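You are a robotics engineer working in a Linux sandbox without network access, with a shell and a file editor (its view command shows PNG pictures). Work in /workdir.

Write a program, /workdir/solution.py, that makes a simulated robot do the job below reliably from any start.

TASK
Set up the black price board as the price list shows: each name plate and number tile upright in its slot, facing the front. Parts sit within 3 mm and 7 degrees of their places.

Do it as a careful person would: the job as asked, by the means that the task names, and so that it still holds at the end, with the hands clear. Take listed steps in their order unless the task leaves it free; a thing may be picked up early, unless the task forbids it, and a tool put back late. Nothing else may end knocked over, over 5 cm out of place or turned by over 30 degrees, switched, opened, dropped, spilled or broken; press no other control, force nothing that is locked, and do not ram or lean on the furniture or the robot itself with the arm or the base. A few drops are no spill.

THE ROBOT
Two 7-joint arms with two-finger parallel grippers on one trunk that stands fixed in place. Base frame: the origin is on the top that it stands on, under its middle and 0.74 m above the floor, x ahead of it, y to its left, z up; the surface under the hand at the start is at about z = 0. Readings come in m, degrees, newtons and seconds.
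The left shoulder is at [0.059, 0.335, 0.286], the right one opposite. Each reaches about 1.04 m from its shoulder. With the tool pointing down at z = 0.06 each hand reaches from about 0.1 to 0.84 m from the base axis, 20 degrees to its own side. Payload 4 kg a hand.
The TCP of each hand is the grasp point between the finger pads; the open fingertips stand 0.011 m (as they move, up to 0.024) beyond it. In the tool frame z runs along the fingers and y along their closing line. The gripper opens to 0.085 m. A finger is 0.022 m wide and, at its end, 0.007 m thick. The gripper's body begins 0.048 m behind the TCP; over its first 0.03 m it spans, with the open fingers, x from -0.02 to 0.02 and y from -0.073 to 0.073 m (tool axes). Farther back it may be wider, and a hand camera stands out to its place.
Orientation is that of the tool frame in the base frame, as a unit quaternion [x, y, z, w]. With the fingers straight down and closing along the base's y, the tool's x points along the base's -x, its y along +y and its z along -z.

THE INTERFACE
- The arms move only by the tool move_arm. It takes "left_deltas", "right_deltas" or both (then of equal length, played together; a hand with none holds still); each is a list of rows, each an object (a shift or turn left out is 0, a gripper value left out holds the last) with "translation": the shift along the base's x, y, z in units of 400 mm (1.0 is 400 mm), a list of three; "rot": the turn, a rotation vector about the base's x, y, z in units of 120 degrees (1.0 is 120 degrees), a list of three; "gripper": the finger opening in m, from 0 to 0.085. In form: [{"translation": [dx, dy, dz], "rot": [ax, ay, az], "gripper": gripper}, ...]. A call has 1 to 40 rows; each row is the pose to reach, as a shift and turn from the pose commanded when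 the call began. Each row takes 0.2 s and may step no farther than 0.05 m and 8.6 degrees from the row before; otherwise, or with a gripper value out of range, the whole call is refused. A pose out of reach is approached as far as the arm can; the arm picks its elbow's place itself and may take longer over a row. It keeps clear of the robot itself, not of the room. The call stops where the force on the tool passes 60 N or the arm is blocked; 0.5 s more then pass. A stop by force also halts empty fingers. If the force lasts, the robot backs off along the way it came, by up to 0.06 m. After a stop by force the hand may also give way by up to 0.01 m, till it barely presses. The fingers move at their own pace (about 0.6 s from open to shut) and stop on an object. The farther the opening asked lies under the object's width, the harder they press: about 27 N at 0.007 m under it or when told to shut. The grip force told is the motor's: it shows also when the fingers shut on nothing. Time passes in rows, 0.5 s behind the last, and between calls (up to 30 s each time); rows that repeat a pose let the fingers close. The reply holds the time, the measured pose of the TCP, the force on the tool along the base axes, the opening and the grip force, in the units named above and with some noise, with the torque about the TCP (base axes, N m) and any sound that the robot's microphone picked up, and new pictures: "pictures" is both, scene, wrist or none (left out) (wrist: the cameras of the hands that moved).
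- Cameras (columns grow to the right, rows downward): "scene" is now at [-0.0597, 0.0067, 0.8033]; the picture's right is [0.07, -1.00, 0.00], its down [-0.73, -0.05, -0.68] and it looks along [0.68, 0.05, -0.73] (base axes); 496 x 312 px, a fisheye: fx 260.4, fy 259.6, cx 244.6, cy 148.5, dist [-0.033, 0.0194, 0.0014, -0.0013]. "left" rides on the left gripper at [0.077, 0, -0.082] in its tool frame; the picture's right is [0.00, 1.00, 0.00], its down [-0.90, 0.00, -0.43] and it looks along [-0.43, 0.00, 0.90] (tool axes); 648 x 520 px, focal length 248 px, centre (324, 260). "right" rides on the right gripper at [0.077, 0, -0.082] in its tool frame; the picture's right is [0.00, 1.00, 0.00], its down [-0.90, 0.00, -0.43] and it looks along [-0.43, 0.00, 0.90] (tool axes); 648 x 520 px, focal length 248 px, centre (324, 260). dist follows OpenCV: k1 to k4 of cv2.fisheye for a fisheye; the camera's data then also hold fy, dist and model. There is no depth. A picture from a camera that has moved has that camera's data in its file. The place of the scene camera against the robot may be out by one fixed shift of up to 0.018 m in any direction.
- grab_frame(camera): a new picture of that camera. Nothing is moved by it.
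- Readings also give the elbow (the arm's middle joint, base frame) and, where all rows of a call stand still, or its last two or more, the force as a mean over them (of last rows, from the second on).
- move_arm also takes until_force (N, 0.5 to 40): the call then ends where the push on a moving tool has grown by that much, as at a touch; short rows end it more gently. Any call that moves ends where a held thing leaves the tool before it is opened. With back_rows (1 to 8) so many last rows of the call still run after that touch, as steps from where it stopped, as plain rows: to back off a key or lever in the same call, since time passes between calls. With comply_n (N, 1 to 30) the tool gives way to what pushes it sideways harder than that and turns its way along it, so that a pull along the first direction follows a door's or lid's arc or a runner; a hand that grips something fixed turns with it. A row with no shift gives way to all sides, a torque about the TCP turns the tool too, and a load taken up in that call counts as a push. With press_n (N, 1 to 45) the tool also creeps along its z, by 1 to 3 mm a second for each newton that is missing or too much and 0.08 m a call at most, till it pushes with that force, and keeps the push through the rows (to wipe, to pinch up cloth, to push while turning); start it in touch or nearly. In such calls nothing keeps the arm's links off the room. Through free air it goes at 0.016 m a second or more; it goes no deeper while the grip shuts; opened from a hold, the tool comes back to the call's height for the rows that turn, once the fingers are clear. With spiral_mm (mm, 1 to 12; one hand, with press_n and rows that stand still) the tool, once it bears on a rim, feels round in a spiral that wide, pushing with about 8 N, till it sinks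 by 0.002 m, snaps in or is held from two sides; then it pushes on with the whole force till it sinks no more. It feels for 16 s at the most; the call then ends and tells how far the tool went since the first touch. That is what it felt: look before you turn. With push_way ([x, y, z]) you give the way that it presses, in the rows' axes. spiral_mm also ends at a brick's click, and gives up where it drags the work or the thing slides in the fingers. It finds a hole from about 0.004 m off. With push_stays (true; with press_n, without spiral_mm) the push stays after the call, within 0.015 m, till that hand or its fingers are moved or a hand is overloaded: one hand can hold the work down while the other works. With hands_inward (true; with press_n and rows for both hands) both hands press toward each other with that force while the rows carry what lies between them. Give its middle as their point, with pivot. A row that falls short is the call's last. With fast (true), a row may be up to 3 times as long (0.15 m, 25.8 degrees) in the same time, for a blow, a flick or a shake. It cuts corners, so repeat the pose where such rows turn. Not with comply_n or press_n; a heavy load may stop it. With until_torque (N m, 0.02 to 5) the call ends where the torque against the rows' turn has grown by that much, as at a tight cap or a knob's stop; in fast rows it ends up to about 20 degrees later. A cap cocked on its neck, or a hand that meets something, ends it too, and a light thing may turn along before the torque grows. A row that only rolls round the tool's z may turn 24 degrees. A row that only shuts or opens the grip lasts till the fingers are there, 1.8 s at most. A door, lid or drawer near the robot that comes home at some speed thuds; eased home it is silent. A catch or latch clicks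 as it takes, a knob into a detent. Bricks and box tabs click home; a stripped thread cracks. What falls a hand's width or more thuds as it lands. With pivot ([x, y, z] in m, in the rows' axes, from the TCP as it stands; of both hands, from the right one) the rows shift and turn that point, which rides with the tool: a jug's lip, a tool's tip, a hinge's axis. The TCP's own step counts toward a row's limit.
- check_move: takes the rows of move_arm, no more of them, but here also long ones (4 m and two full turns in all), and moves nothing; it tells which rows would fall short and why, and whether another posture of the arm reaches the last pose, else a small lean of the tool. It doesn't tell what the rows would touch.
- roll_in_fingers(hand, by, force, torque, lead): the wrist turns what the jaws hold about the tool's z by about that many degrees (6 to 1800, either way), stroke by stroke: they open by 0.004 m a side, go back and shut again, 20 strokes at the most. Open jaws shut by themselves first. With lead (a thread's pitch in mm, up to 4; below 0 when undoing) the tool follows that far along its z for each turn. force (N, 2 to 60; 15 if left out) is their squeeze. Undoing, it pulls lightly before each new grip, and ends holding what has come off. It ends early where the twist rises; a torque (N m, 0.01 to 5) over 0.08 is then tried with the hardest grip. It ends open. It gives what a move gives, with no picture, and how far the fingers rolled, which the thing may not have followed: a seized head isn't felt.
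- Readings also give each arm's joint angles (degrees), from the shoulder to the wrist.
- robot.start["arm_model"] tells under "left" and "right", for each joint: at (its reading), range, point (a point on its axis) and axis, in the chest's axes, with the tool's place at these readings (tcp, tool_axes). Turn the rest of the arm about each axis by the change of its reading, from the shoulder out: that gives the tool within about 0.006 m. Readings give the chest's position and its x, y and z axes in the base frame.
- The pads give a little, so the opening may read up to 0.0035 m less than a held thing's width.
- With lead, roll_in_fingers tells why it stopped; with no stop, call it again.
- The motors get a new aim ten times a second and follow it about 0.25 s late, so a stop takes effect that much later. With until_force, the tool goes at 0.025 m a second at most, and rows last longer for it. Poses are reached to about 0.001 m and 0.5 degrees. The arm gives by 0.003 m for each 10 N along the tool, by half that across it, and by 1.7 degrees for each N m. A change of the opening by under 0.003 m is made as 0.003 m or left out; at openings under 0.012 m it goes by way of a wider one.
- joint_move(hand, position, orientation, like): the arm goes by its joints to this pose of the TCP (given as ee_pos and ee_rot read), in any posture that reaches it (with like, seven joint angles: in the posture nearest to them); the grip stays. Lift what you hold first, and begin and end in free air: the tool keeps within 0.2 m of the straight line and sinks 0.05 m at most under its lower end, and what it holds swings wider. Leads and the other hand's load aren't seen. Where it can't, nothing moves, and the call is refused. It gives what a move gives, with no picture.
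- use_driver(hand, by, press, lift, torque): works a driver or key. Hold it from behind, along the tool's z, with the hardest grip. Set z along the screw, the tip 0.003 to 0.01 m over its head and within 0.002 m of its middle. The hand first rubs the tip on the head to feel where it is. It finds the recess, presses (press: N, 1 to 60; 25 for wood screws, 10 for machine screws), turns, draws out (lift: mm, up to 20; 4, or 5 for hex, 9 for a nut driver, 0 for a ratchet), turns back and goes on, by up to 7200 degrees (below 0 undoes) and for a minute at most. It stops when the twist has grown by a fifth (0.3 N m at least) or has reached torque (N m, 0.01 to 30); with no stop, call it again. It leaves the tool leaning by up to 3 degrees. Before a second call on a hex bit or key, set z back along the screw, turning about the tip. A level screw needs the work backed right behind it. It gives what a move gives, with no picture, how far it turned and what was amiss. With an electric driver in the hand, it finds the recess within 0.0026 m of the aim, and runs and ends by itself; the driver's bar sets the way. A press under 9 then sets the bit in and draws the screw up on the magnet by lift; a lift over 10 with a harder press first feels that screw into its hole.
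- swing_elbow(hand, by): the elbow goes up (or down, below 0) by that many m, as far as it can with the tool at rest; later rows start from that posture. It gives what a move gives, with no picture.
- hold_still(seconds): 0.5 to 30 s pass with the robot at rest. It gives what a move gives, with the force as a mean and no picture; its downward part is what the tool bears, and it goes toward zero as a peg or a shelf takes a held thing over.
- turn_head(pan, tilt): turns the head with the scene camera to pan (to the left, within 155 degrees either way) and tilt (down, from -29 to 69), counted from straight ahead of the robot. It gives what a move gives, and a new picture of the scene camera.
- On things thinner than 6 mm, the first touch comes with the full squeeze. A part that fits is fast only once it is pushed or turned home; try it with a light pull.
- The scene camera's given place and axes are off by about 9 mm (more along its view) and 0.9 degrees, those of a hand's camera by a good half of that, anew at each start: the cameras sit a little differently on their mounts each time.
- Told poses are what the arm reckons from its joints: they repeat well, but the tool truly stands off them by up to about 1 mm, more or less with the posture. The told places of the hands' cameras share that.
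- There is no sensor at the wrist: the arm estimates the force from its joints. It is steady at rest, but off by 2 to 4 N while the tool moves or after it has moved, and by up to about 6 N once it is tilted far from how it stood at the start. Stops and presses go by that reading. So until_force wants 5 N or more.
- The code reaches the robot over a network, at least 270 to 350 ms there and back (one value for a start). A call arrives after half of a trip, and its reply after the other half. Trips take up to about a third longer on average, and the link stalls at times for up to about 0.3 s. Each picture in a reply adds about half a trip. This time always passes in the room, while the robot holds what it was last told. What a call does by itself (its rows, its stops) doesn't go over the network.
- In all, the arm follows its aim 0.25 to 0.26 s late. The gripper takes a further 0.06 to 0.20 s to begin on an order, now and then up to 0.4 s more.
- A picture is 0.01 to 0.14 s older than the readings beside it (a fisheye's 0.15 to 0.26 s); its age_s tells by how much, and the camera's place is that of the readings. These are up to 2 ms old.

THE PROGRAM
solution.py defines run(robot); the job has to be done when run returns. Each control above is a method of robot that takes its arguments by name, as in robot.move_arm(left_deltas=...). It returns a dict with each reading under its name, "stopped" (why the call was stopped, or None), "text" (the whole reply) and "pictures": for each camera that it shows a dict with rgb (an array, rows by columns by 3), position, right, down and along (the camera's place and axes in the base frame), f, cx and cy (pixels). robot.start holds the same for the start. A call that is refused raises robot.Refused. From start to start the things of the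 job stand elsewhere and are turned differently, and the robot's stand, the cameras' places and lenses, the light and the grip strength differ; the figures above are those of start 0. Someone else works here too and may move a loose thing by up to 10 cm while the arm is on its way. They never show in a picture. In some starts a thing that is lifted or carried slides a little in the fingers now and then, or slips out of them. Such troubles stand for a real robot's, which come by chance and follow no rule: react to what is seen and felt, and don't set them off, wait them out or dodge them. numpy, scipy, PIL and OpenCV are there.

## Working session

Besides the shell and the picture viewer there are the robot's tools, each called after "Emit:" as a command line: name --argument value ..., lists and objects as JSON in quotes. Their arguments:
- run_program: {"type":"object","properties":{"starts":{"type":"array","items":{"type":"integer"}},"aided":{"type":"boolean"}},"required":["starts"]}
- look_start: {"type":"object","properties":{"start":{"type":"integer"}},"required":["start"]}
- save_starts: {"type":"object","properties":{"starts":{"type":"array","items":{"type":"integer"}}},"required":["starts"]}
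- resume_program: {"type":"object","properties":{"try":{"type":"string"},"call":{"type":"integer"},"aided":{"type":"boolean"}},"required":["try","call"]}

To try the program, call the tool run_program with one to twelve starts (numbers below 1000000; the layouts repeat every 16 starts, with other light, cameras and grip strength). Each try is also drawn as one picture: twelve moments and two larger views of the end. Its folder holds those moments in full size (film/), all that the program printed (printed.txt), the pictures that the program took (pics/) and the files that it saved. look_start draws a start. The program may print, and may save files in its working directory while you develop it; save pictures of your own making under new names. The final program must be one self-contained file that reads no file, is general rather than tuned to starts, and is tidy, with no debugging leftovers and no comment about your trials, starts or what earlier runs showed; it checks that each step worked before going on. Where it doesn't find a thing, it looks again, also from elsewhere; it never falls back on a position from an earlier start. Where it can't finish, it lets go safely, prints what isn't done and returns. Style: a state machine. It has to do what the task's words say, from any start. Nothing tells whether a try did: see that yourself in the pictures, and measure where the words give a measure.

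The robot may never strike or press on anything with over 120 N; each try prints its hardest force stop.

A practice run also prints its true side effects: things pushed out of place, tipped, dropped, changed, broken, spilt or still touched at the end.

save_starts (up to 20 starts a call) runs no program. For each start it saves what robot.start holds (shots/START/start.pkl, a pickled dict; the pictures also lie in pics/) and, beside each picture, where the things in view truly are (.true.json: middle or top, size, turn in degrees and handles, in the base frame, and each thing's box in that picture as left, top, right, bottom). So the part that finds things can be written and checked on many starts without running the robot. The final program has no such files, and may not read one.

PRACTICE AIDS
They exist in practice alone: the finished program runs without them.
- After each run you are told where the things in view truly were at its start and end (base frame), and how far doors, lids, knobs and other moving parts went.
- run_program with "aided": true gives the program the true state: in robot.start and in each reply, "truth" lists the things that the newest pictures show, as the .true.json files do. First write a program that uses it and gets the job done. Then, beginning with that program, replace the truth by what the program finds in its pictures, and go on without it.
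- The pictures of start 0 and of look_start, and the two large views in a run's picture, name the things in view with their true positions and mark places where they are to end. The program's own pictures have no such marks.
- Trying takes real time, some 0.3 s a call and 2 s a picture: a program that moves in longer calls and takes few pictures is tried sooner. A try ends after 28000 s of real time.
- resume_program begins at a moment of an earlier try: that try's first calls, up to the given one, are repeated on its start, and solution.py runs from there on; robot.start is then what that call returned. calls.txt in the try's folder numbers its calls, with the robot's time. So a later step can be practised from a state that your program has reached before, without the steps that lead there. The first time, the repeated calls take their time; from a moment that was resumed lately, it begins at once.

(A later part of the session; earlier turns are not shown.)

```bash
cd /workdir/dev; cat p1_vision.py
```

```text
"""Set up the price board as the price list shows.

Everything is found with the hand cameras, by fitting box models to the edges
in a picture. A state machine (class Job) reads the list and the racks and then
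carries one part after the other from its rack to its slot on the board.

Lengths are in m and angles in degrees; poses are 4 x 4 matrices. In the frame
of a stand or part, x runs to the right as seen from its front, y to its back
and z up.
"""
import itertools
from dataclasses import dataclass
from enum import Enum, auto
from functools import lru_cache

import cv2
import numpy as np
from numpy.linalg import inv, norm
from scipy.ndimage import gaussian_filter1d, map_coordinates
from scipy.optimize import least_squares, linear_sum_assignment
from scipy.spatial.transform import Rotation


class Trouble(Exception):
    """A step did not work."""


class NoWay(Trouble):
    """An arm cannot get to a pose."""


# ---------------------------------------------------------------- poses

def frame(shift=(0, 0, 0), turn=(0, 0, 0)):
    """Pose, or stack of poses, from a shift and a rotation vector."""
    axes = Rotation.from_rotvec(np.array(turn, float), degrees=True).as_matrix()
    pose = np.zeros(axes.shape[:-2] + (4, 4))
    pose[..., :3, :3], pose[..., :3, 3], pose[..., 3, 3] = axes, shift, 1
    return pose


def offset(six):
    return frame(six[..., :3], six[..., 3:])


def shift_and_turn(pose):
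    return np.r_[pose[:3, 3], Rotation.from_matrix(pose[:3, :3]).as_rotvec(degrees=True)]


def apply(pose, points):
    return np.asarray(points) @ np.swapaxes(pose[..., :3, :3], -1, -2) + (
        pose[..., None, :3, 3] if pose.ndim > 2 else pose[:3, 3])


def yaw_of(pose):
    return np.degrees(np.arctan2(pose[1, 0], pose[0, 0]))


def level(pose):
    """The nearest pose that stands upright on the table."""
    return frame((*pose[:2, 3], 0), (0, 0, yaw_of(pose)))


def raised(pose, by):
    return frame((0, 0, by)) @ pose


def unit(vectors):
    return vectors / np.maximum(norm(vectors, axis=-1, keepdims=True), 1e-12)


def wrap(angle):
    return (angle + 180) % 360 - 180


def grid(*axes):
    return np.array(list(itertools.product(*axes)), float)


# ---------------------------------------------------------------- pictures

DOWN = frame(turn=(0, 180, 0))
MOUNT = frame((0.077, 0, -0.082), (0, -25.5, 0)) @ frame(turn=(0, 0, 90))
FINGERS = np.array([(268, 258), (380, 258), (404, 300), (455, 312), (648, 470),
                    (648, 520), (0, 520), (0, 470), (193, 312), (244, 300)])


class View:
    """A hand camera's picture, with the poses of the camera and the tool."""

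    def __init__(self, picture, tool, mount):
        self.rgb = picture["rgb"].astype(np.float32)
        self.f = picture["f"]
        self.centre = np.array([picture["cx"], picture["cy"]]) - 0.5
        self.tool, self.camera = tool, tool @ mount
        self.free = np.zeros(self.rgb.shape[:2], np.uint8)
        self.free[4:-4, 4:-4] = 1
        cv2.fillPoly(self.free, [FINGERS], 0)
        self.directions = self.edge_directions()

    def project(self, pose, points):
        local = apply(inv(self.camera) @ pose, points)
        return self.centre + self.f * local[..., :2] / np.maximum(local[..., 2:], 1e-3)

    def mask(self, pose, size):
        """Leave out of all fits what a box of this size covers."""
        corners = self.project(pose, grid(*np.outer(size, (-0.5, 0.5))))
        cv2.fillConvexPoly(self.free, cv2.convexHull(corners.round().astype(np.int32)), 0)

    def nearest(self, image, pixels):
        """Values of an image at these pixels; those of its rim outside it."""
        rows, columns = self.free.shape
        at = (pixels + 0.5).astype(int)
        return image[at[..., 1].clip(0, rows - 1), at[..., 0].clip(0, columns - 1)]

    def colours(self, pixels):
        return np.stack([map_coordinates(self.rgb[..., c], [pixels[..., 1], pixels[..., 0]],
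                                         order=1, mode="nearest") for c in range(3)], -1)

    def edge_directions(self):
        """Normals of colour steps and of bright lines, as vectors of twice their angle."""
        smooth = cv2.GaussianBlur(self.rgb, (0, 0), 0.8)
        dx, dy = (cv2.Sobel(smooth, -1, *order, scale=1 / 8) for order in ((1, 0), (0, 1)))
        steps = np.dstack([(dx * dx - dy * dy).mean(2), (2 * dx * dy).mean(2)])
        steps /= (dx * dx + dy * dy).mean(2)[..., None] + 16
        xx, xy, yy = (cv2.Sobel(smooth.mean(2), -1, *order, scale=1 / 4)
                      for order in ((2, 0), (1, 1), (0, 2)))
        lines = np.dstack([yy - xx, -2 * xy]) * (xx + yy < 0)[..., None]
        lines /= norm(lines, axis=2, keepdims=True) + 8
        return [cv2.GaussianBlur(image, (0, 0), 1.0) for image in (steps, 1.5 * lines)]

    def table_colour(self):
        pixels = self.project(np.eye(4), grid(np.arange(0.05, 0.6, 0.01), np.arange(-0.6, 0.6, 0.01), [0]))
        colours = self.nearest(self.rgb, pixels[self.nearest(self.free, pixels) > 0])
        plain = colours[np.ptp(colours, axis=1) < 0.2 * colours.max(1)]
        return np.median(plain, axis=0) if len(plain) else np.full(3, 128.0)

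    def materials(self):
        """For each material a map, from 0 to 1, of where the picture shows it."""
        def ramp(value, low, high):
            return np.clip((value - low) / (high - low), 0, 1)

        rgb = cv2.GaussianBlur(self.rgb, (0, 0), 0.8) / self.table_colour()
        red, green, blue = np.moveaxis(rgb, 2, 0)
        light = rgb.max(2)
        chroma = np.ptp(rgb, axis=2) / (light + 0.15)
        coloured = ramp(chroma, 0.14, 0.24)
        warm = ramp((green - blue) / (np.abs(red - blue) + 0.02), 0.15, 0.3) * (red > green)
        vivid = np.maximum(ramp(chroma, 0.52, 0.62), ramp(chroma, 0.25, 0.35) * (1 - warm))
        white = ramp(light, 1.1, 1.25) * (1 - coloured)
        wood = coloured * warm
        return {"black": ramp(-light, -0.72, -0.6) * (1 - ramp(chroma, 0.25, 0.35)),
                "white": white, "vivid": vivid, "paper": ramp(light, 0.7, 0.9) * (1 - coloured),
                "tile rack": np.maximum(wood, 0.5 * white), "plate rack": np.maximum(wood, 0.7 * vivid)}


# ---------------------------------------------------------------- model fitting

STEP, LINE, LINE_END = range(3)


class Model:
    """A rigid thing: boxes that hide what is behind them, marks to fit, and
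    patches of known material for finding it from afar."""

    def __init__(self):
        self.boxes, self.marks, self.blind_sides, self.patches, self.rim = [], [], [], [], []

    def add_box(self, middle, size):
        self.boxes.append((np.subtract(middle, np.divide(size, 2)), np.add(middle, np.divide(size, 2))))

    def add_mark(self, place, direction, kind=STEP, blind_side=(0, 0, 0)):
        """A point on an edge or line; it does not show to a camera on its blind side."""
        self.marks.append((*place, *direction, kind))
        self.blind_sides.append(blind_side)

    def add_edge(self, start, end, pitch=0.008, **traits):
        span = np.subtract(end, start)
        count = max(3, round(norm(span) / pitch))
        for share in (np.arange(count) + 1) / (count + 1):
            self.add_mark(start + share * span, unit(span), **traits)

    def add_outline(self, corners, pitch=0.008):
        for start, end in zip(corners, np.roll(corners, 1, axis=0)):
            self.add_edge(start, end, pitch=pitch)

    def visible_marks(self, view, pose, masked):
        marks = np.array(self.marks)
        rays = apply(inv(pose), view.camera[:3, 3]) - marks[:, :3]
        rays[rays == 0] = 1e-9
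        shown = (rays * self.blind_sides).sum(1) <= 0
        for low, high in self.boxes:
            cuts = (np.array([low + 1e-4, high - 1e-4])[:, None] - marks[:, :3]) / rays
            shown &= cuts.max(0).min(1) < np.maximum(cuts.min(0).max(1), 0)
        if masked:
            shown &= view.nearest(view.free, view.project(pose, marks[:, :3])) > 0
        return marks[shown]


def rectangle(middle, size):
    """Corners of a level rectangle."""
    return middle + np.array([(-1, -1, 0), (1, -1, 0), (1, 1, 0), (-1, 1, 0)]) * (size[0] / 2, size[1] / 2, 0)


def mark_normals(view, pose, marks):
    """Where the marks fall in the picture, and the directions across them."""
    pixels = view.project(pose, marks[:, :3])
    along = unit(view.project(pose, marks[:, :3] + 1e-3 * marks[:, 3:6]) - pixels)
    return pixels, np.where(marks[:, 6:] == LINE_END, along, along[:, ::-1] * (-1, 1))


def crosswise(marks):
    """Which marks fix a thing's place along its x."""
    return (np.abs(marks[:, 3]) < 0.5) | (marks[:, 6] == LINE_END)


def sweep(view, model, pose, offsets, masked=True):
    """Of these offsets from a pose, the one whose marks lie best on the picture's edges."""
    marks = model.visible_marks(view, pose, masked)
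    x, y = mark_normals(view, pose, marks)[1].T
    doubled = np.stack([x * x - y * y, 2 * x * y], 1) * np.where(crosswise(marks), 3, 1)[:, None]
    poses = pose @ offset(offsets)

    def agreement(kind, image, beyond=0.0):
        some = marks[:, 6] == kind
        pixels = view.project(poses, marks[some, :3] + beyond * marks[some, 3:6])
        return np.einsum("pmk,mk->p", view.nearest(view.directions[image], pixels), doubled[some])

    score = (agreement(STEP, STEP) + agreement(LINE, LINE)
             + (agreement(LINE_END, LINE, 0.002) - agreement(LINE_END, LINE, -0.002)) / 6
             - 1e-3 * norm(offsets / np.maximum(np.abs(offsets).max(0), 1e-9), axis=1))
    return poses[score.argmax()]


def trace(view, pose, marks, reach):
    """The picture's edges within reach (pixels) of the marks: places, normals, which were found."""
    pixels, normals = mark_normals(view, pose, marks)
    across = np.arange(-reach - 3, reach + 3.1, 0.25)
    sideways = normals[:, ::-1] * (-1, 1) * np.where(marks[:, 6:] == LINE_END, 0.4, 1)
    profiles = np.mean([view.colours((pixels + side * sideways)[:, None] + normals[:, None] * across[:, None])
                        for side in (-1, 0, 1)], axis=0)
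    steps = norm(gaussian_filter1d(profiles, 3, axis=1, order=1), axis=2) * 4 / np.sqrt(3)
    lines = gaussian_filter1d(profiles.mean(2), 4.5, axis=1, order=2) * -16
    response = np.where(marks[:, 6:] == LINE, lines, steps)
    before, middle, after = response[:, :-2], response[:, 1:-1], response[:, 2:]
    across = across[1:-1]
    peak = (middle > before) & (middle >= after) & (middle > 2.5) & (np.abs(across) <= reach)
    merit = peak * np.sqrt(np.abs(middle)) * np.exp(-(across / reach) ** 2)
    best = np.arange(len(marks)), merit.argmax(1)
    bend = np.minimum((before - 2 * middle + after)[best], -1e-6)
    found = across[best[1]] + (0.125 * (before - after)[best] / bend).clip(-0.2, 0.2)
    return pixels + normals * found[:, None], normals, peak[best]


@dataclass
class Fit:
    pose: np.ndarray
    marks: np.ndarray
    matched: np.ndarray

    @property
    def quality(self):
        """Share of matched marks, among the lengthwise or the crosswise ones, whichever is less."""
        cross = crosswise(self.marks)
        return min(self.matched[some].sum() / (some.sum() + 3) for some in (cross, ~cross))


def fit(view, model, prior, spread, start=None, masked=True, reaches=(4, 2.5, 1.5)):
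    """Fit a model's marks to a picture. Spread: how far the pose may be from the prior, by axis."""
    spread = np.array(spread, float)
    six = np.zeros(6) if start is None else shift_and_turn(inv(prior) @ start) / spread
    probes = np.vstack([np.zeros(6), 1e-3 * np.eye(6)])
    for reach in reaches:
        pose = prior @ offset(six * spread)
        marks = model.visible_marks(view, pose, masked)
        if len(marks) < 6:
            return Fit(pose, marks, np.zeros(len(marks), bool))
        places, normals, found = trace(view, pose, marks, reach)
        for tolerance in (reach / 2, reach / 3, reach / 4, reach / 4):
            misses = ((view.project(prior @ offset((six + probes) * spread), marks[:, :3]) - places)
                      * normals).sum(2)
            slopes = (misses[1:] - misses[0]) / 1e-3
            weighted = slopes * found / (1 + (misses[0] / tolerance) ** 2) / 0.4 ** 2
            six -= np.linalg.solve(weighted @ slopes.T + np.eye(6), weighted @ misses[0] + six)
    return Fit(prior @ offset(six * spread), marks, found & (np.abs(misses[0]) < 0.8))


def best_fit(fits):
    return max(fits, key=lambda found: found.matched.sum() * found.quality, default=None)


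def track(view, model, pose, calibrated, span=6):
    """Fit a thing that stands on the table near this pose."""
    pixel = norm(view.camera[:3, 3] - pose[:3, 3] - (0, 0, 0.06)) / view.f
    shifts = 2 * pixel * np.arange(-span, span + 1)
    turns = np.degrees(2 * pixel / 0.12) * np.arange(-4, 5)
    heights = [0] if calibrated else [-0.008, 0, 0.008]
    starts = pose, sweep(view, model, pose, grid(shifts, shifts, heights, [0], [0], turns))
    height, tilt = (0.0015, 0.2) if calibrated else (0.008, 0.8)
    return best_fit(fit(view, model, level(start), (0.02, 0.02, height, tilt, tilt, 5), start) for start in starts)


def search(view, model, calibrated):
    """The best fit of a thing that may stand anywhere on the table."""
    maps = view.materials()
    maps = {name: np.where(view.free, image, 0.3) for name, image in maps.items()}
    material, points = model.patches[0]
    spots = grid(np.arange(0.05, 0.7, 0.01), np.arange(-0.7, 0.7, 0.01), [0])
    pixels = view.project(np.eye(4), spots + (0, 0, points[:, 2].mean()))
    spots = spots[view.nearest(cv2.blur(maps[material], (21, 21)) * view.free, pixels) > 0.35]
    guesses = []
    for yaw in range(0, 360, 6):
        poses = frame(spots, np.tile((0, 0, yaw), (len(spots), 1)))
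        score = sum(view.nearest(maps[name], view.project(poses, points)).mean(1)
                    for name, points in model.patches)
        if model.rim:
            rim = [view.nearest(maps[material], view.project(poses, points)) for points in model.rim]
            score -= np.min(rim, axis=0).mean(1)
        guesses += [(score[k], yaw, spots[k]) for k in np.argsort(-score)[:40]]
    tried = []
    for _, yaw, spot in sorted(guesses, key=lambda guess: -guess[0]):
        if len(tried) < 8 and all(abs(wrap(yaw - y)) > 10 or norm(spot - s) > 0.025 for y, s in tried):
            tried.append((yaw, spot))
    return best_fit(track(view, model, frame(spot, (0, 0, yaw)), calibrated) for yaw, spot in tried)


def camera_mount(sightings):
    """A camera's pose in the tool frame, from (view, board's pose) pairs."""
    corners = grid((-0.12, 0.12), (-0.06, 0.06), (0.02, 0.09))
    seen = [apply(inv(view.camera) @ pose, corners) for view, pose in sightings]
    guess = level(sightings[-1][1])

    def misfit(values):
        board = apply(guess @ offset(values[6:]), corners)
        misses = [apply(view.tool @ MOUNT @ offset(values[:6]), local) - board
                  for (view, _), local in zip(sightings, seen)]
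        spread = (0.006, 0.006, 0.006, 0.7, 0.7, 0.7, 1, 1, 0.0005, 0.1, 0.1, 10)
        return np.r_[np.ravel(misses) / 0.001, values / spread]

    return MOUNT @ offset(least_squares(misfit, np.zeros(12), x_scale="jac").x[:6])


# ---------------------------------------------------------------- the things of the job

TILE, PLATE, THICK, TALL = 0.04, 0.12, 0.008, 0.06
FLOOR, DEPTH, PLAY = 0.01, 0.014, 0.0008


@dataclass(eq=False)
class Slot:
    stand: "Stand"
    row: int
    x: float
    width: float
    filled: bool

    @property
    def seat(self):
        """Pose of the middle of a seated part, in the stand's frame."""
        y, top = self.stand.step(self.row)
        return frame((self.x, y, top - DEPTH + TALL / 2))


class Stand:
    """A flight of steps with slots in them: the board or a rack."""

    def __init__(self, name, material, width, rows, run, rise, slots, filled):
        self.name, self.material, self.width = name, material, width
        self.rows, self.run, self.rise = rows, run, rise
        self.slots = [Slot(self, row, x, size, filled) for row in range(rows) for x, size in slots]
        self.pose = None

    def step(self, row):
        return (row - (self.rows - 1) / 2) * self.run, FLOOR + DEPTH + row * self.rise

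    def model(self):
        model, tops, rim = Model(), [], []
        for row in range(self.rows):
            y, top = self.step(row)
            model.add_box((0, y, top / 2), (self.width, self.run, top))
            corners = rectangle((0, y, top), (self.width, self.run))
            model.add_edge(*corners[:2], 0.014)
            if row == self.rows - 1:
                model.add_edge(*corners[2:], 0.014)
            for end, outward in ((corners[[0, 3]], -1), (corners[[1, 2]], 1)):
                model.add_edge(*end, blind_side=(outward * (self.material == "black"), 0, 0))
                model.add_edge(*end * (1, 1, 0))
            tops += list(grid(np.linspace(-0.44, 0.44, 8) * self.width, (y - 0.017, y + 0.017), [top]))
            rim += list(grid((-self.width / 2 - 0.015, self.width / 2 + 0.015), (y - 0.015, y + 0.015), [top]))
        for row, side in ((0, -1), (self.rows - 1, 1)):
            y, top = self.step(row)
            rim += list(grid(np.linspace(-0.4, 0.4, 6) * self.width, [y + side * (self.run / 2 + 0.015)], [top]))
        model.patches.append((self.material, np.array(tops)))
        model.rim = [np.array(rim), np.array(rim) * (1, 1, 0)]
        for slot in self.slots:
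            if slot.filled:
                model.add_box(slot.seat[:3, 3], (slot.width, THICK, TALL))
        self.add_details(model)
        return model

    def solid(self):
        return self.pose, np.array(self.model().boxes)

    def add_details(self, model):
        raise NotImplementedError


class Rack(Stand):
    def add_details(self, model):
        tops = []
        for slot in self.slots:
            if slot.filled:
                top = slot.seat[:3, 3] + (0, 0, TALL / 2)
                model.add_outline(rectangle(top, (slot.width, THICK)))
                tops += [top + (share * slot.width, 0, 0) for share in (-0.3, 0, 0.3)]
            else:
                model.add_outline(rectangle((slot.x, *self.step(slot.row)), (slot.width + 2 * PLAY, THICK + 2 * PLAY)))
        if tops:
            model.patches.append(("white" if self.slots[0].width == TILE else "vivid", np.array(tops)))


class Board(Stand):
    TABS = ((-0.022, 0.026, 0.04), (0.048, 0.01, 0.012), (0.164, 0.026, 0.03))

    def __init__(self):
        super().__init__("price board", "black", 0.356, 3, 0.058, 0.03,
                         [(-0.098, PLATE), (0.018, TILE), (0.078, TILE), (0.124, TILE)], False)

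    def add_details(self, model):
        for row in range(self.rows):
            y, top = self.step(row)
            for x, width, height in self.TABS:
                model.add_box((x, y, top + height / 2), (width + 0.002, 0.008, height))
        for slot, side in itertools.product(self.slots, (-1, 1)):
            y, top = self.step(slot.row)
            ends = grid(slot.x + np.array([-1, 1]) * (slot.width / 2 + PLAY), [y + side * 0.00605], [top])
            model.add_edge(*ends, kind=LINE)
            for end, outward in 2 * list(zip(ends, (-1, 1))):
                model.add_mark(end, (outward, 0, 0), LINE_END)


class PriceList:
    """The leaning card: for each step, from the lowest up, a coloured label and three digits."""
    name = "price list"
    CARD = frame((0, -0.0965, 0), (60, 0, 0))
    ROWS, DIGITS = (0.1125, 0.173, 0.2335), (0.08, 0.117, 0.142)
    LABEL_X, LABEL = -0.045, (0.152, 0.048)

    def __init__(self):
        self.pose = None

    def solid(self):
        """The card and its prop, with a margin."""
        return self.pose @ self.CARD, np.array([((-0.225, 0, -0.17), (0.225, 0.325, 0.015))])

    def label_points(self, row):
        """Points on a label, around its lettering."""
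        return apply(self.CARD, grid(self.LABEL_X + np.linspace(-0.065, 0.065, 8),
                                     self.ROWS[row] + np.array([-0.018, 0.018]), [0]))

    def model(self):
        model = Model()
        model.add_outline(apply(self.CARD, rectangle((0, 0.155, 0), (0.42, 0.304))), 0.02)
        for y in self.ROWS:
            model.add_outline(apply(self.CARD, rectangle((self.LABEL_X, y, 0), self.LABEL)))
        paper = np.r_[grid((-0.13, 0.038), self.ROWS, [0]), grid(np.linspace(-0.19, 0.19, 8), (0.02, 0.065), [0])]
        model.patches = [("vivid", np.vstack([self.label_points(row) for row in range(3)])),
                         ("paper", apply(self.CARD, paper))]
        return model


def part_model(width):
    """A tile or plate, a little smaller than its measures, as its rounded corners show."""
    width, tall = width - 0.0005, TALL - 0.0005
    model = Model()
    model.add_box((0, 0, 0), (width, THICK, tall))
    top, bottom = (rectangle((0, 0, z), (width, THICK)) for z in (tall / 2, -tall / 2))
    model.add_outline(top, 0.005)
    model.add_outline(bottom, 0.005)
    for start, end in zip(top, bottom):
        model.add_edge(start, end, pitch=0.006)
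    return model


# ---------------------------------------------------------------- reading

def glyph(view, pose, size):
    """The dark sign on a patch of this size about a pose's origin (x right, y up), scaled to a norm."""
    def patch(x, y):
        points = np.stack(np.broadcast_arrays(x[None, :], y[:, None], 0.0), -1)
        return view.colours(view.project(pose, points.reshape(-1, 3))).mean(1).reshape(len(y), len(x))

    x, y = np.linspace(-0.5, 0.5, 36) * size[0], np.linspace(0.5, -0.5, 48) * size[1]
    grey = patch(x, y)
    dark, light = np.percentile(grey, (3, 85))
    ink = ((light - grey) / max(light - dark, 1)).clip(0, 1)
    count, pieces, stats, middles = cv2.connectedComponentsWithStats((ink > 0.45).astype(np.uint8))
    if count < 2 or light - dark < 0.25 * light:
        return np.zeros(24 * 18)
    central = stats[1:, 4] / (1 + (norm(middles[1:] - (18, 24), axis=1) / 8) ** 2)
    ink *= cv2.dilate((pieces == 1 + central.argmax()).astype(np.uint8), np.ones((5, 5), np.uint8))
    moments = cv2.moments(ink)
    scale = np.sqrt(moments["mu02"] / moments["m00"]) / 5.5
    aspect = (x[1] - x[0]) / (y[0] - y[1])
    warp = np.array([[scale / aspect, 0, moments["m10"] / moments["m00"] - 8.5 * scale / aspect],
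                     [0, scale, moments["m01"] / moments["m00"] - 11.5 * scale]])
    sign = cv2.warpAffine(ink, warp, (18, 24), flags=cv2.INTER_LINEAR | cv2.WARP_INVERSE_MAP)
    sign = cv2.GaussianBlur(sign, (0, 0), 0.7) - cv2.GaussianBlur(sign, (0, 0), 3)
    return unit((sign - sign.mean()).ravel())


def hue(view, pose, points):
    """The colour at these points as a unit vector, whatever its brightness and paleness."""
    colour = np.median(view.colours(view.project(pose, points)), axis=0) / view.table_colour()
    return unit(colour - colour.mean())


def part_look(view, pose, width):
    """What tells a part at this pose from the others: a plate's colour or a tile's digit."""
    if width == PLATE:
        return hue(view, pose, grid(np.linspace(-0.05, 0.05, 15), [0], [TALL / 2]))
    return glyph(view, pose @ frame((0, -THICK / 2, 0.006), (90, 0, 0)), (0.032, 0.042))


def listed_look(view, pose, slot):
    """The same for what the price list at this pose shows for a slot of the board."""
    if slot.width == PLATE:
        return hue(view, pose, PriceList().label_points(slot.row))
    column = [other for other in slot.stand.slots if other.row == slot.row].index(slot) - 1
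    place = frame((PriceList.DIGITS[column], PriceList.ROWS[slot.row] + 0.001, 0))
    return glyph(view, pose @ PriceList.CARD @ place, (0.028, 0.042))


def new_things():
    return (Board(),
            Rack("number rack", "tile rack", 0.22, 3, 0.058, 0.03,
                 [(x, TILE) for x in (-0.081, -0.027, 0.027, 0.081)], True),
            Rack("plate rack", "plate rack", 0.15, 4, 0.052, 0.026, [(0, PLATE)], True),
            PriceList())
```

```bash
cd /workdir/dev; cat p2_arm.py
```

```text
# ---------------------------------------------------------------- arms

OPEN, SHUT = 0.024, 0.0
PASS, CARRY = 0.19, 0.23  # heights of the TCP at which an empty and a loaded hand clear the stands


def at_least(pose, height):
    return raised(pose, max(0, height - pose[2, 3]))


def gap(pose, other):
    """Distance and angle between two poses."""
    six = shift_and_turn(inv(pose) @ other)
    return np.array([norm(six[:3]), norm(six[3:])])


def course(start, goal, pace):
    """Tool poses, a row apart, on the straight way from start to goal."""
    count = 1 + int(np.max(gap(start, goal) / (pace, 6)))
    return start @ offset(np.linspace(0, shift_and_turn(inv(start) @ goal), count + 1)[1:])


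def fingertip(opening):
    """How far the fingertips stand beyond the TCP."""
    return np.sqrt(0.057 ** 2 - (opening / 2 - 0.0055) ** 2) - 0.033


@lru_cache
def hand_boxes(opening):
    """Fingers, body, wrist and camera as (low corner, high corner) in the tool frame."""
    tip, half = fingertip(opening), opening / 2
    body = min(half + 0.05, 0.073)
    boxes = [((-0.02, -body, -0.078), (0.02, body, -0.045)), ((-0.045, -0.055, -0.3), (0.045, 0.055, -0.078)),
             ((0.04, -0.025, -0.13), (0.1, 0.025, -0.075))]
    for wide, thick, start, end in ((0.011, 0.007, 0, 0.02), (0.013, 0.017, 0.02, 0.033), (0.018, 0.032, 0.033, 0.06)):
        boxes += [((-wide, y, tip - end), (wide, y + thick, tip - start)) for y in (half, -half - thick)]
    return np.array(boxes)


def box_points(low, high, most=5):
    return grid(*(np.linspace(a, b, min(most, 2 + int((b - a) / 0.01))) for a, b in zip(low, high)))


@lru_cache
def hand_points(opening, most=5):
    return np.vstack([box_points(low, high, most) for low, high in hand_boxes(opening)])


def clearance(points, solids):
    """Least distance of points from solids, each a pose and its boxes; below 0 inside one."""
    least = np.inf
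    for pose, boxes in solids:
        local = apply(inv(pose), points)
        for low, high in boxes:
            beyond = np.maximum(low - local, local - high)
            distance = norm(np.maximum(beyond, 0), axis=-1) + np.minimum(beyond.max(-1), 0)
            least = np.minimum(least, distance.min(-1))
    return least


def slab(height):
    """A solid that fills everything below this height."""
    return np.eye(4), np.array([((-2, -2, -1), (2, 2, height))])


class Arm:
    UPPER_ARM, FOREARM, HAND = 0.4208, 0.3143, 0.3095
    MAST = (-0.07, 0)

    def __init__(self, robot, side):
        self.robot, self.side, self.reading = robot, side, robot.start
        self.sign = 1 if side == "left" else -1
        self.shoulder = np.add(robot.start["chest position"], robot.start["arm_model"][side]["point"][1])
        self.mount, self.calibrated = MOUNT, False
        self.view = View(robot.start["pictures"][side], self.pose, self.mount)
        self.scatter = np.zeros(3)  # how far the tool is thought to stand off its commanded place
        self.load = np.zeros((0, 3))  # points on what the fingers hold, in the tool frame

    @property
    def pose(self):
        turn = Rotation.from_quat(self.reading[f"{self.side}_ee_rot"]).as_rotvec(degrees=True)
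        return frame(self.reading[f"{self.side}_ee_pos"], turn)

    @property
    def width(self):
        return self.reading[f"{self.side}_width"]

    @property
    def outline(self):
        return np.vstack([hand_points(round(self.width, 2), 3), self.load])

    def posture(self, tool):
        """The joint angles for this pose of the tool, with the elbow up."""
        x, y, z = wrist = apply(tool, (0, 0, -self.HAND)) - self.shoulder
        upper, lower = self.UPPER_ARM, self.FOREARM
        elbow = np.arccos(np.clip((wrist @ wrist - upper ** 2 - lower ** 2) / (2 * upper * lower), -1, 1))
        lean = np.arctan2(np.hypot(x, y), z) - np.arctan2(lower * np.sin(elbow), upper + lower * np.cos(elbow))
        bearing = np.arctan2(y, x)
        hand = Rotation.from_euler("ZY", (bearing, lean + elbow)).as_matrix().T @ tool[:3, :3]
        twist, bend = np.arctan2(hand[1, 2], hand[0, 2]), np.arccos(np.clip(hand[2, 2], -1, 1))
        roll = np.arctan2(-hand[2, 1], hand[2, 0])
        return np.degrees((-self.sign * bearing, lean, 0, elbow, self.sign * twist, bend, self.sign * roll))

    def tool_poses(self, postures):
        """The reverse of posture, for a stack of them."""
        bearing, lean, _, elbow, twist, bend, roll = np.array(postures).T[..., None]
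        about_y, about_z = np.array([0, 1, 0]), np.array([0, 0, self.sign])
        return (frame(self.shoulder, -bearing * about_z) @ frame(turn=lean * about_y)
                @ frame((0, 0, self.UPPER_ARM), elbow * about_y) @ frame((0, 0, self.FOREARM), twist * about_z)
                @ frame(turn=bend * about_y) @ frame((0, 0, self.HAND), (roll + 180) * about_z))

    def strain(self, tool):
        """0 for an easy pose, about 1 for one at a limit of the arm or next to the robot's body."""
        bearing, _, _, elbow, twist, bend, roll = np.abs(self.posture(tool))
        hand = apply(tool, [(0, 0, 0), MOUNT[:3, 3], (0, 0, -self.HAND / 2), (0, 0, -self.HAND)])
        mast, neighbour = (norm(hand[:, :2] - post, axis=1).min() for post in (self.MAST, self.shoulder[:2] * (1, -1)))
        excess = ((elbow - 127) / 17, (57 - elbow) / 40, (bearing - 100) / 50, (twist - 90) / 80,
                  (bend - 85) / 30, (20 - bend) / 20, (roll - 115) / 55,
                  (0.18 - mast) / 0.05, (0.14 - neighbour) / 0.04)
        return np.sum(np.maximum(excess, 0) ** 2)

    def rows(self, poses):
        now = self.pose
        return [{"translation": ((pose[:3, 3] - now[:3, 3] + self.scatter) / 0.4).tolist(),
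                 "rot": (shift_and_turn(pose @ inv(now))[3:] / 120).tolist()} for pose in poses]

    def reaches(self, tool):
        """Whether the arm gets to a pose in some posture that keeps clear of the robot."""
        text = self.robot.check_move(**{f"{self.side}_deltas": self.rows([tool])})["text"]
        return "fall short" not in text or "another posture" in text

    def routes(self, goal, solids):
        """Ways to a pose by the joints, straight or by one more pose: the best first, and only clear ones."""
        start, end = self.posture(self.pose), self.posture(goal)
        start[6] = self.reading[f"{self.side}_joint angles"][6]
        middle, chord = self.tool_poses([(start + end) / 2])[0], (self.pose + goal)[:3, 3] / 2
        vias = [raised(frame(inward * (chord - middle[:3, 3])) @ middle, up)
                for inward in (0, 0.5, 1) for up in (0, 0.05, 0.1, 0.17)]
        enough = min(0.015, *clearance(apply(np.array([self.pose, goal]), self.outline), solids)) - 0.008
        choices = []
        for route in [[goal]] + [[via, goal] for via in vias]:
            postures = [start, *map(self.posture, route)]
            path = self.tool_poses(np.linspace(postures[:-1], postures[1:], 12 // len(route), axis=1).reshape(-1, 7))
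            if clearance(apply(path, self.outline), solids).min() > enough:
                detour = norm(path[len(path) // 2 - 1:len(path) // 2 + 1, :3, 3].mean(0) - chord)
                choices.append((max(map(self.strain, path)) + 2 * detour + 0.15 * len(route), route))
        return [route for _, route in sorted(choices, key=lambda choice: choice[0])]

    def swing(self, goal, solids):
        """Go to a pose by the joints, which keeps the elbow up."""
        for route in self.routes(goal, solids)[:5]:
            try:
                for pose in route:
                    self.reading = self.robot.joint_move(
                        hand=self.side, position=pose[:3, 3].tolist(), like=self.posture(pose).tolist(),
                        orientation=Rotation.from_matrix(pose[:3, :3]).as_quat().tolist())
                    self.scatter = np.zeros(3)
                    if self.reading["stopped"]:
                        raise Trouble(f"the {self.side} hand was stopped on its way")
            except self.robot.Refused:
                continue
            self.expect(goal)
            return
        raise NoWay(f"the {self.side} hand finds no way to where it should go")

    def go_to(self, goal, pace=0.02, **options):
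        """A short straight move. Tells whether it went without a stop."""
        poses = course(self.pose, goal, max(pace, gap(self.pose, goal)[0] / 38))
        self.reading = self.robot.move_arm(**{f"{self.side}_deltas": self.rows(poses)}, **options)
        miss = self.pose[:3, 3] - goal[:3, 3]
        self.scatter = 0.6 * miss * (norm(miss) < 0.002 and not self.reading["stopped"])
        return not self.reading["stopped"]

    def expect(self, goal, within=(0.005, 2)):
        if np.any(gap(self.pose, goal) > within):
            raise Trouble(f"the {self.side} hand did not get where it should")

    def feel_to(self, goal, pace=0.005, force=8):
        """A straight move that ends at a touch. Tells whether it went without one."""
        return self.go_to(goal, pace, until_force=force)

    def feel_round(self):
        """Press down lightly and circle till what the hand holds sinks."""
        self.reading = self.robot.move_arm(**{f"{self.side}_deltas": 3 * [{}]},
                                           press_n=9, spiral_mm=3, push_way=[0, 0, -1])
        self.scatter = np.zeros(3)

    def rise(self, height):
        if self.pose[2, 3] < height - 0.005:
            goal = at_least(self.pose, height)
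            self.go_to(goal)
            self.expect(goal, (0.012, 4))

        self.reading = self.robot.move_arm(**{f"{self.side}_deltas": [{"gripper": opening}] + 2 * [{}]})
        if opening > SHUT:
            self.load = np.zeros((0, 3))

    def look(self):
        self.reading = {**self.reading, **self.robot.grab_frame(camera=self.side)}
        self.view = View(self.reading["pictures"][self.side], self.pose, self.mount)
        return self.view
```

```bash
cd /workdir/dev; cat p3_job.py
```

```text
# ---------------------------------------------------------------- the job

SURE = 0.65  # least quality of a fit that counts as having found a thing
LOOKOUTS = ((0.3, 0.33), (0.3, -0.33), (0.3, 0), (0.55, 0), (0.3, 0.52), (0.3, -0.52),
            (0.5, 0.3), (0.5, -0.3), (0.18, 0.18), (0.18, -0.18))


def grip_on(side, lean):
    """The tool's pose in the frame of a part that it holds by the top, camera to the left (0) or right (180)."""
    return frame((0, 0, TALL / 2 - 0.01), (0, lean, 0)) @ frame((0, 0, 0.012), (0, 0, side)) @ DOWN


def eye(place, toward, yaw):
    """The tool's pose with the camera at this place and the fingers pointing this way."""
    swing = np.cross((0, 0, -1), unit(toward))
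    turned = frame(turn=unit(swing) * np.degrees(np.arcsin(norm(swing)))) @ frame(turn=(0, 0, yaw)) @ DOWN
    return frame(place) @ turned @ frame(-MOUNT[:3, 3])


@dataclass(eq=False)
class Transfer:
    """A part's way from its rack to the board."""
    source: Slot
    target: Slot
    arm: Arm = None
    grip: np.ndarray = None
    failures: int = 0

    def tool_at(self, slot, shift=(0, 0, 0)):
        """The tool's pose with the part seated in this slot, or so far off its seat."""
        return slot.stand.pose @ frame(shift) @ slot.seat @ self.grip

    def seated(self):
        return self.arm.pose[2, 3] - self.tool_at(self.target)[2, 3] < DEPTH / 3


class State(Enum):
    SURVEY = auto()
    CALIBRATE = auto()
    READ = auto()
    CHOOSE = auto()
    APPROACH = auto()
    PICK = auto()
    CARRY = auto()
    AIM = auto()
    INSERT = auto()
    RELEASE = auto()
    INSPECT = auto()
    DONE = auto()


class Job:
    """Each state has a method of its name, which checks its step and returns the next state."""

    def __init__(self, robot):
        self.robot = robot
        self.arms = [Arm(robot, "left"), Arm(robot, "right")]
        self.things = self.board, self.number_rack, self.plate_rack, self.price_list = new_things()
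        self.wanted = {}
        self.queue = []
        self.transfer = None
        self.failures = 0

    def run(self):
        state = State.SURVEY
        while state is not State.DONE:
            try:
                state = getattr(self, state.name.lower())()
            except (Trouble, self.robot.Refused) as trouble:
                print(f"{state.name}: {trouble}")
                state = self.recover(state)
        for arm in self.arms:
            self.park(arm)

    def recover(self, state):
        self.failures += 1
        if self.failures > 6:
            return State.DONE
        if state in (State.SURVEY, State.CALIBRATE, State.READ, State.INSPECT):
            return state
        arm = self.transfer.arm
        if state in (State.APPROACH, State.PICK):
            arm.set_grip(OPEN)
            return State.APPROACH
        if state is not State.RELEASE and self.holds(arm):
            return State.CARRY
        arm.set_grip(OPEN)
        return State.CHOOSE

    # ---- moving about

    def skyline(self):
        """What a travelling hand keeps above: the stands, wherever they are, and the price list."""
        return [slab(0.29)] if self.price_list.pose is None else [slab(0.15), self.price_list.solid()]

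    def cramp(self, arm, tool):
        """What it costs to hold a hand at this pose in free air."""
        return arm.strain(tool) + 50 * max(0, 0.015 - clearance(apply(tool, arm.outline), self.skyline()))

    def travel(self, arm, goal):
        """Rise clear of the stands and go to a pose above them."""
        arm.rise(arm.pose[2, 3] + 0.166 - apply(arm.pose, arm.outline)[:, 2].min())
        arm.swing(goal, self.skyline())

    def visit(self, arm, goal):
        """Take a picture from a pose. Tells whether the arm could get there."""
        self.make_room(arm)
        try:
            self.travel(arm, goal)
        except NoWay:
            return False
        arm.look()
        return True

    def park(self, arm):
        goal = frame((0.2, arm.sign * 0.64, 0.36), (0, 0, -arm.sign * 115)) @ DOWN
        if gap(arm.pose, goal)[0] > 0.02:
            self.travel(arm, goal)

    def make_room(self, arm):
        for other in self.arms:
            if other is not arm:
                self.park(other)

    @staticmethod
    def holds(arm):
        return abs(arm.width - THICK) < 0.0036

    # ---- looking

    def look_at(self, middle, size, slant, distance, arms=None):
        """Look at a level rectangle from this far, the line of sight slanting by this (x, y) from the vertical."""
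        toward = unit(np.array([*slant, -1.0]))
        place = middle[:3, 3] - distance * toward
        points = grid(*np.outer(size, np.linspace(-0.5, 0.5, 4)), [0])
        choices = []
        for arm, yaw, share in itertools.product(arms or self.arms, range(0, 360, 15), (0, 0.5, 1)):
            tool, view = eye(place, toward * (share, share, 1), yaw), arm.view
            pixels = view.project(view.tool @ inv(tool) @ middle, points)
            hidden = 1 - view.nearest(view.free, pixels).mean()
            way = gap(arm.pose, tool) @ (0.2, 0.0005)
            choices.append((self.cramp(arm, tool) + 3 * hidden + way, arm, at_least(tool, PASS)))
        for _, arm, tool in sorted(choices, key=lambda choice: choice[0])[:12]:
            if self.visit(arm, tool):
                return arm
        raise Trouble("no hand gets to where it should look from")

    def sight(self, arm, thing):
        """Renew a thing's pose from the arm's last picture. Tells whether it shows there."""
        model, fits = thing.model(), []
        if thing.pose is not None:
            fits.append(track(arm.view, model, thing.pose, arm.calibrated))
            if fits[0].quality > (0.5 if np.all(gap(fits[0].pose, thing.pose) < (0.003, 1)) else 0.8):
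                thing.pose = fits[0].pose
                return True
        fits += filter(None, [search(arm.view, model, arm.calibrated)])
        best = max(fits, key=lambda found: found.quality, default=None)
        if best is None or best.quality < SURE:
            return False
        thing.pose = best.pose
        return True

    def locate(self, thing, arms=None):
        """Look for a thing from high up: where it was last seen, and then all over the table."""
        last = [] if thing.pose is None else [thing.pose[:2, 3]]
        for x, y in last + list(LOOKOUTS):
            arm = self.look_at(frame((x, y, 0.05)), (0.3, 0.3), (0.4 * (x > 0.45), 0), 0.45, arms)
            for other in self.things:
                if other.pose is None and other is not thing:
                    self.sight(arm, other)
            if self.sight(arm, thing):
                return
        raise Trouble(f"the {thing.name} is not to be seen")

    def front_views(self, thing, height, size, distance):
        """Pictures of a thing's front, each from elsewhere."""
        for slant in ((0, 0.65), (0.3, 0.55), (-0.3, 0.55), (0, 0.45), (0, 0.85)):
            middle = raised(level(thing.pose), height)
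            arm = self.look_at(middle, size, middle[:2, :2] @ slant, distance)
            if self.sight(arm, thing):
                yield arm.view
            else:
                self.locate(thing)

    def part_fit(self, view, guess, width, spread):
        """Fit a part near this pose; spread: how far it may be off along its x and z, and turned about its y."""
        model, (along, up, turn) = part_model(width), spread
        steps = np.linspace(-2, 2, 25)
        start = sweep(view, model, guess, grid([0], steps * 0.0012, [0], [0], [0], [0]), False)
        start = sweep(view, model, start, grid(steps * along, [0], steps * up, [0], steps * turn, [0]), False)
        return fit(view, model, guess, (along, 0.002, up, 0.5, turn, 0.5), start, False, (2.5, 2, 2))

    def held_part(self, view):
        """The pose of the part in the fingers: near where it was, unless it has slid."""
        guess, width = view.tool @ inv(self.transfer.grip), self.transfer.target.width
        near, far = (self.part_fit(view, guess, width, spread) for spread in ((0.0007, 0.0003, 0.25), (0.005, 0.005, 6)))
        found = far if far.quality > near.quality + 0.15 else near
        if found.quality < 0.4:
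            raise Trouble("the part does not show between the fingers")
        return found.pose

    # ---- the states

    def survey(self):
        for arm, thing in itertools.product(self.arms, self.things):
            if thing.pose is None:
                self.sight(arm, thing)
        for arm in self.arms:
            arm.set_grip(OPEN)
        for thing in reversed(self.things):
            if thing.pose is None:
                self.locate(thing)
        return State.CALIBRATE

    def calibrate(self):
        """Find how each camera sits on its hand, from pictures of the board in several postures."""
        for arm in self.arms:
            if arm.calibrated:
                continue
            sightings = []
            for roll, along, lean in ((-100, 0.06, 0), (-50, -0.06, 18), (0, 0, 0), (50, 0.06, 18), (100, -0.06, 0)):
                middle = apply(self.board.pose, (along, 0, 0.05))
                outward = unit((middle - arm.shoulder) * (1, 1, 0))
                choices = []
                for tilt in (lean, lean + 15, -lean):
                    toward = outward * np.sin(np.radians(tilt)) - (0, 0, np.cos(np.radians(tilt)))
                    yaw = 180 + np.degrees(np.arctan2(outward[1], outward[0])) + roll
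                    choices.append(at_least(eye(middle - 0.26 * toward, toward, yaw), PASS))
                tool = min(choices, key=lambda tool: self.cramp(arm, tool))
                if self.cramp(arm, tool) > 1 or not self.visit(arm, tool):
                    continue
                if self.sight(arm, self.board):
                    sightings.append((arm.view, self.board.pose))
                else:
                    self.locate(self.board, [arm])
                    sightings = []
            if len(sightings) < 3:
                raise Trouble(f"the {arm.side} camera has seen too little of the board")
            mount = camera_mount(sightings)
            places = [view.tool @ mount @ inv(view.camera) @ pose for view, pose in sightings]
            if any(np.any(gap(place, places[-1]) > (0.002, 0.8)) for place in places):
                raise Trouble(f"the {arm.side} camera's pictures of the board disagree")
            arm.mount, arm.calibrated, self.board.pose = mount, True, places[-1]
        return State.READ

    def read(self):
        """Match what the list shows for each slot with a part in the racks."""
        view = next(self.front_views(self.price_list, 0.14, (0.4, 0.2), 0.36), None)
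        if view is None:
            raise Trouble("the price list cannot be read")
        self.wanted = {slot: listed_look(view, self.price_list.pose, slot) for slot in self.board.slots}
        self.queue = self.match(self.plate_rack) + self.match(self.number_rack)
        return State.CHOOSE

    def match(self, rack):
        width = rack.slots[0].width
        targets = [slot for slot in self.board.slots if slot.width == width and not slot.filled]
        sources = [slot for slot in rack.slots if slot.filled]
        wanted = np.array([self.wanted[slot] for slot in targets])
        likeness = np.zeros((len(targets), len(sources)))
        for view in self.front_views(rack, 0.07, (rack.width, rack.rows * rack.run), 0.27):
            looks = np.array([part_look(view, rack.pose @ slot.seat, width) for slot in sources])
            likeness = np.maximum(likeness, wanted @ looks.T)
            rows, columns = linear_sum_assignment(likeness, maximize=True)
            chosen = likeness[rows, columns]
            if chosen.min() > 0.86 and np.all(chosen > likeness.max(1) - 0.06):
                return [Transfer(sources[column], targets[row]) for row, column in zip(rows, columns)]
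        raise Trouble(f"the parts in the {rack.name} cannot be matched with the list")

    def grips(self, source, target):
        """The ways to take a part from slot to slot, easiest first: (cost, arm, grip, key poses)."""
        choices = []
        for arm, side, lean in itertools.product(self.arms, (0, 180), range(-24, 25, 8)):
            grip = grip_on(side, lean)
            pick, place = (slot.stand.pose @ slot.seat @ grip for slot in (source, target))
            way = [at_least(pick, PASS), pick, at_least(pick, CARRY), at_least(place, CARRY), place]
            end_hidden = abs((grip @ MOUNT)[0, 3]) < source.width / 2 + 0.01
            cost = (max(map(arm.strain, way)) + 0.4 * (lean / 24) ** 2 + 0.5 * end_hidden
                    + gap(arm.pose, pick) @ (0.2, 0.0002))
            choices.append((cost, arm, grip, way))
        return sorted(choices, key=lambda choice: choice[0])

    def choose(self):
        """Take up the next part. If no one grip suits both ends of its way, it stops over in a free slot."""
        if not self.queue:
            return State.INSPECT
        transfer = self.transfer = self.queue.pop(0)
        source, target = transfer.source, transfer.target
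        costs = {target: self.grips(source, target)[0][0] - 0.7}
        for slot in self.board.slots:
            if costs[target] > 0.2 and slot is not target and slot.width == target.width and not slot.filled:
                costs[slot] = max(self.grips(source, slot)[0][0], self.grips(slot, target)[0][0])
        transfer.target = min(costs, key=costs.get)
        if transfer.target is not target:
            self.queue.insert(0, Transfer(transfer.target, target))
        return State.APPROACH

    def plan_grip(self):
        transfer = self.transfer
        for _, transfer.arm, transfer.grip, way in self.grips(transfer.source, transfer.target)[:12]:
            self.make_room(transfer.arm)
            if transfer.arm.reaches(way[1]) and transfer.arm.reaches(way[-1]):
                return
        raise Trouble("no hand reaches both the part and its slot")

    def approach(self):
        """Bring a hand above the part and see that the rack still stands there."""
        self.plan_grip()
        arm, source = self.transfer.arm, self.transfer.source
        self.travel(arm, at_least(self.transfer.tool_at(source), PASS))
        arm.look()
        if not self.sight(arm, source.stand):
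            self.locate(source.stand)
            raise Trouble(f"the {source.stand.name} was not where it had been")
        if np.any(gap(arm.pose, at_least(self.transfer.tool_at(source), PASS)) > (0.008, 3)):
            return State.APPROACH
        return State.PICK

    def pick(self):
        transfer = self.transfer
        arm, source = transfer.arm, transfer.source
        arm.feel_to(transfer.tool_at(source, (0, 0, 0.03)))
        arm.look()
        if not self.sight(arm, source.stand):
            raise Trouble(f"the {source.stand.name} was not where it had been")
        arm.expect(transfer.tool_at(source, (0, 0, 0.03)))
        if not arm.feel_to(transfer.tool_at(source)):
            raise Trouble("the fingers met something above the part")
        arm.expect(transfer.tool_at(source))
        transfer.grip = inv(source.stand.pose @ source.seat) @ arm.pose
        transfer.grip = frame((0, -transfer.grip[1, 3], 0)) @ transfer.grip
        arm.set_grip(SHUT)
        if not self.holds(arm):
            raise Trouble("the fingers shut on no part")
        source.filled = False
        arm.load = apply(inv(transfer.grip), box_points(*part_model(source.width).boxes[0], 3))
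        arm.go_to(raised(arm.pose, DEPTH + 0.004), pace=0.005)
        return State.CARRY

    def carry(self):
        """Bring the part above its slot and see that the board still stands there."""
        arm, target = self.transfer.arm, self.transfer.target
        self.travel(arm, at_least(self.transfer.tool_at(target), CARRY))
        if not self.holds(arm):
            raise Trouble("the part has slipped out of the fingers")
        arm.look().mask(arm.pose @ inv(self.transfer.grip), (target.width + 0.003, THICK + 0.003, TALL))
        if not self.sight(arm, target.stand):
            self.locate(target.stand, [arm])
            raise Trouble(f"the {target.stand.name} was not where it had been")
        if np.any(gap(arm.pose, at_least(self.transfer.tool_at(target), CARRY)) > (0.008, 3)):
            return State.CARRY
        return State.AIM

    def aim(self):
        """Just in front of the slot, measure both the slot and the part's place in the fingers in one picture."""
        transfer = self.transfer
        arm, target = transfer.arm, transfer.target
        before = transfer.tool_at(target, (0, -0.016, DEPTH + 0.012))
        arm.go_to(at_least(before, arm.pose[2, 3]))
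        if not arm.feel_to(before):
            raise Trouble("the part met something above its slot")
        view = arm.look()
        part = self.held_part(view)
        view.mask(part, (target.width + 0.003, THICK + 0.003, TALL))
        if not self.sight(arm, target.stand):
            raise Trouble(f"the {target.stand.name} was not where it had been")
        arm.expect(transfer.tool_at(target, (0, -0.016, DEPTH + 0.012)))
        transfer.grip = inv(part) @ view.tool
        return State.INSERT

    def insert(self):
        transfer = self.transfer
        arm, target = transfer.arm, transfer.target
        seat = target.stand.pose @ target.seat
        for height in (0.009, 0.007, 0.005):
            if not arm.feel_to(transfer.tool_at(target, (0, 0, DEPTH + height))):
                raise Trouble("the part met something above its slot")
            part = arm.pose @ inv(transfer.grip)
            if abs(np.radians(yaw_of(inv(seat) @ part))) * target.width / 2 < 0.00025:
                break
        foot = (0, 0, -TALL / 2)
        arm.feel_to(frame(apply(seat, foot) - apply(part, foot) - (0, 0, 0.001)) @ arm.pose, pace=0.0025, force=6)
        if not transfer.seated():
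            arm.feel_round()
        if not transfer.seated() or not self.holds(arm):
            raise Trouble("the part did not go into its slot")
        return State.RELEASE

    def release(self):
        arm, target = self.transfer.arm, self.transfer.target
        arm.set_grip(OPEN)
        target.filled = True
        arm.rise(PASS)
        view = arm.look()
        self.sight(arm, target.stand)
        part = self.part_fit(view, target.stand.pose @ target.seat, target.width, (0.001, 0.0005, 0.3))
        return State.CHOOSE

    def inspect(self):
        for view in self.front_views(self.board, 0.07, (0.36, 0.18), 0.3):
            likeness = [self.wanted[slot] @ part_look(view, self.board.pose @ slot.seat, slot.width)
                        for slot in self.board.slots]
            print(np.round(likeness, 2))
            break
        return State.DONE


def run(robot):
    Job(robot).run()
```

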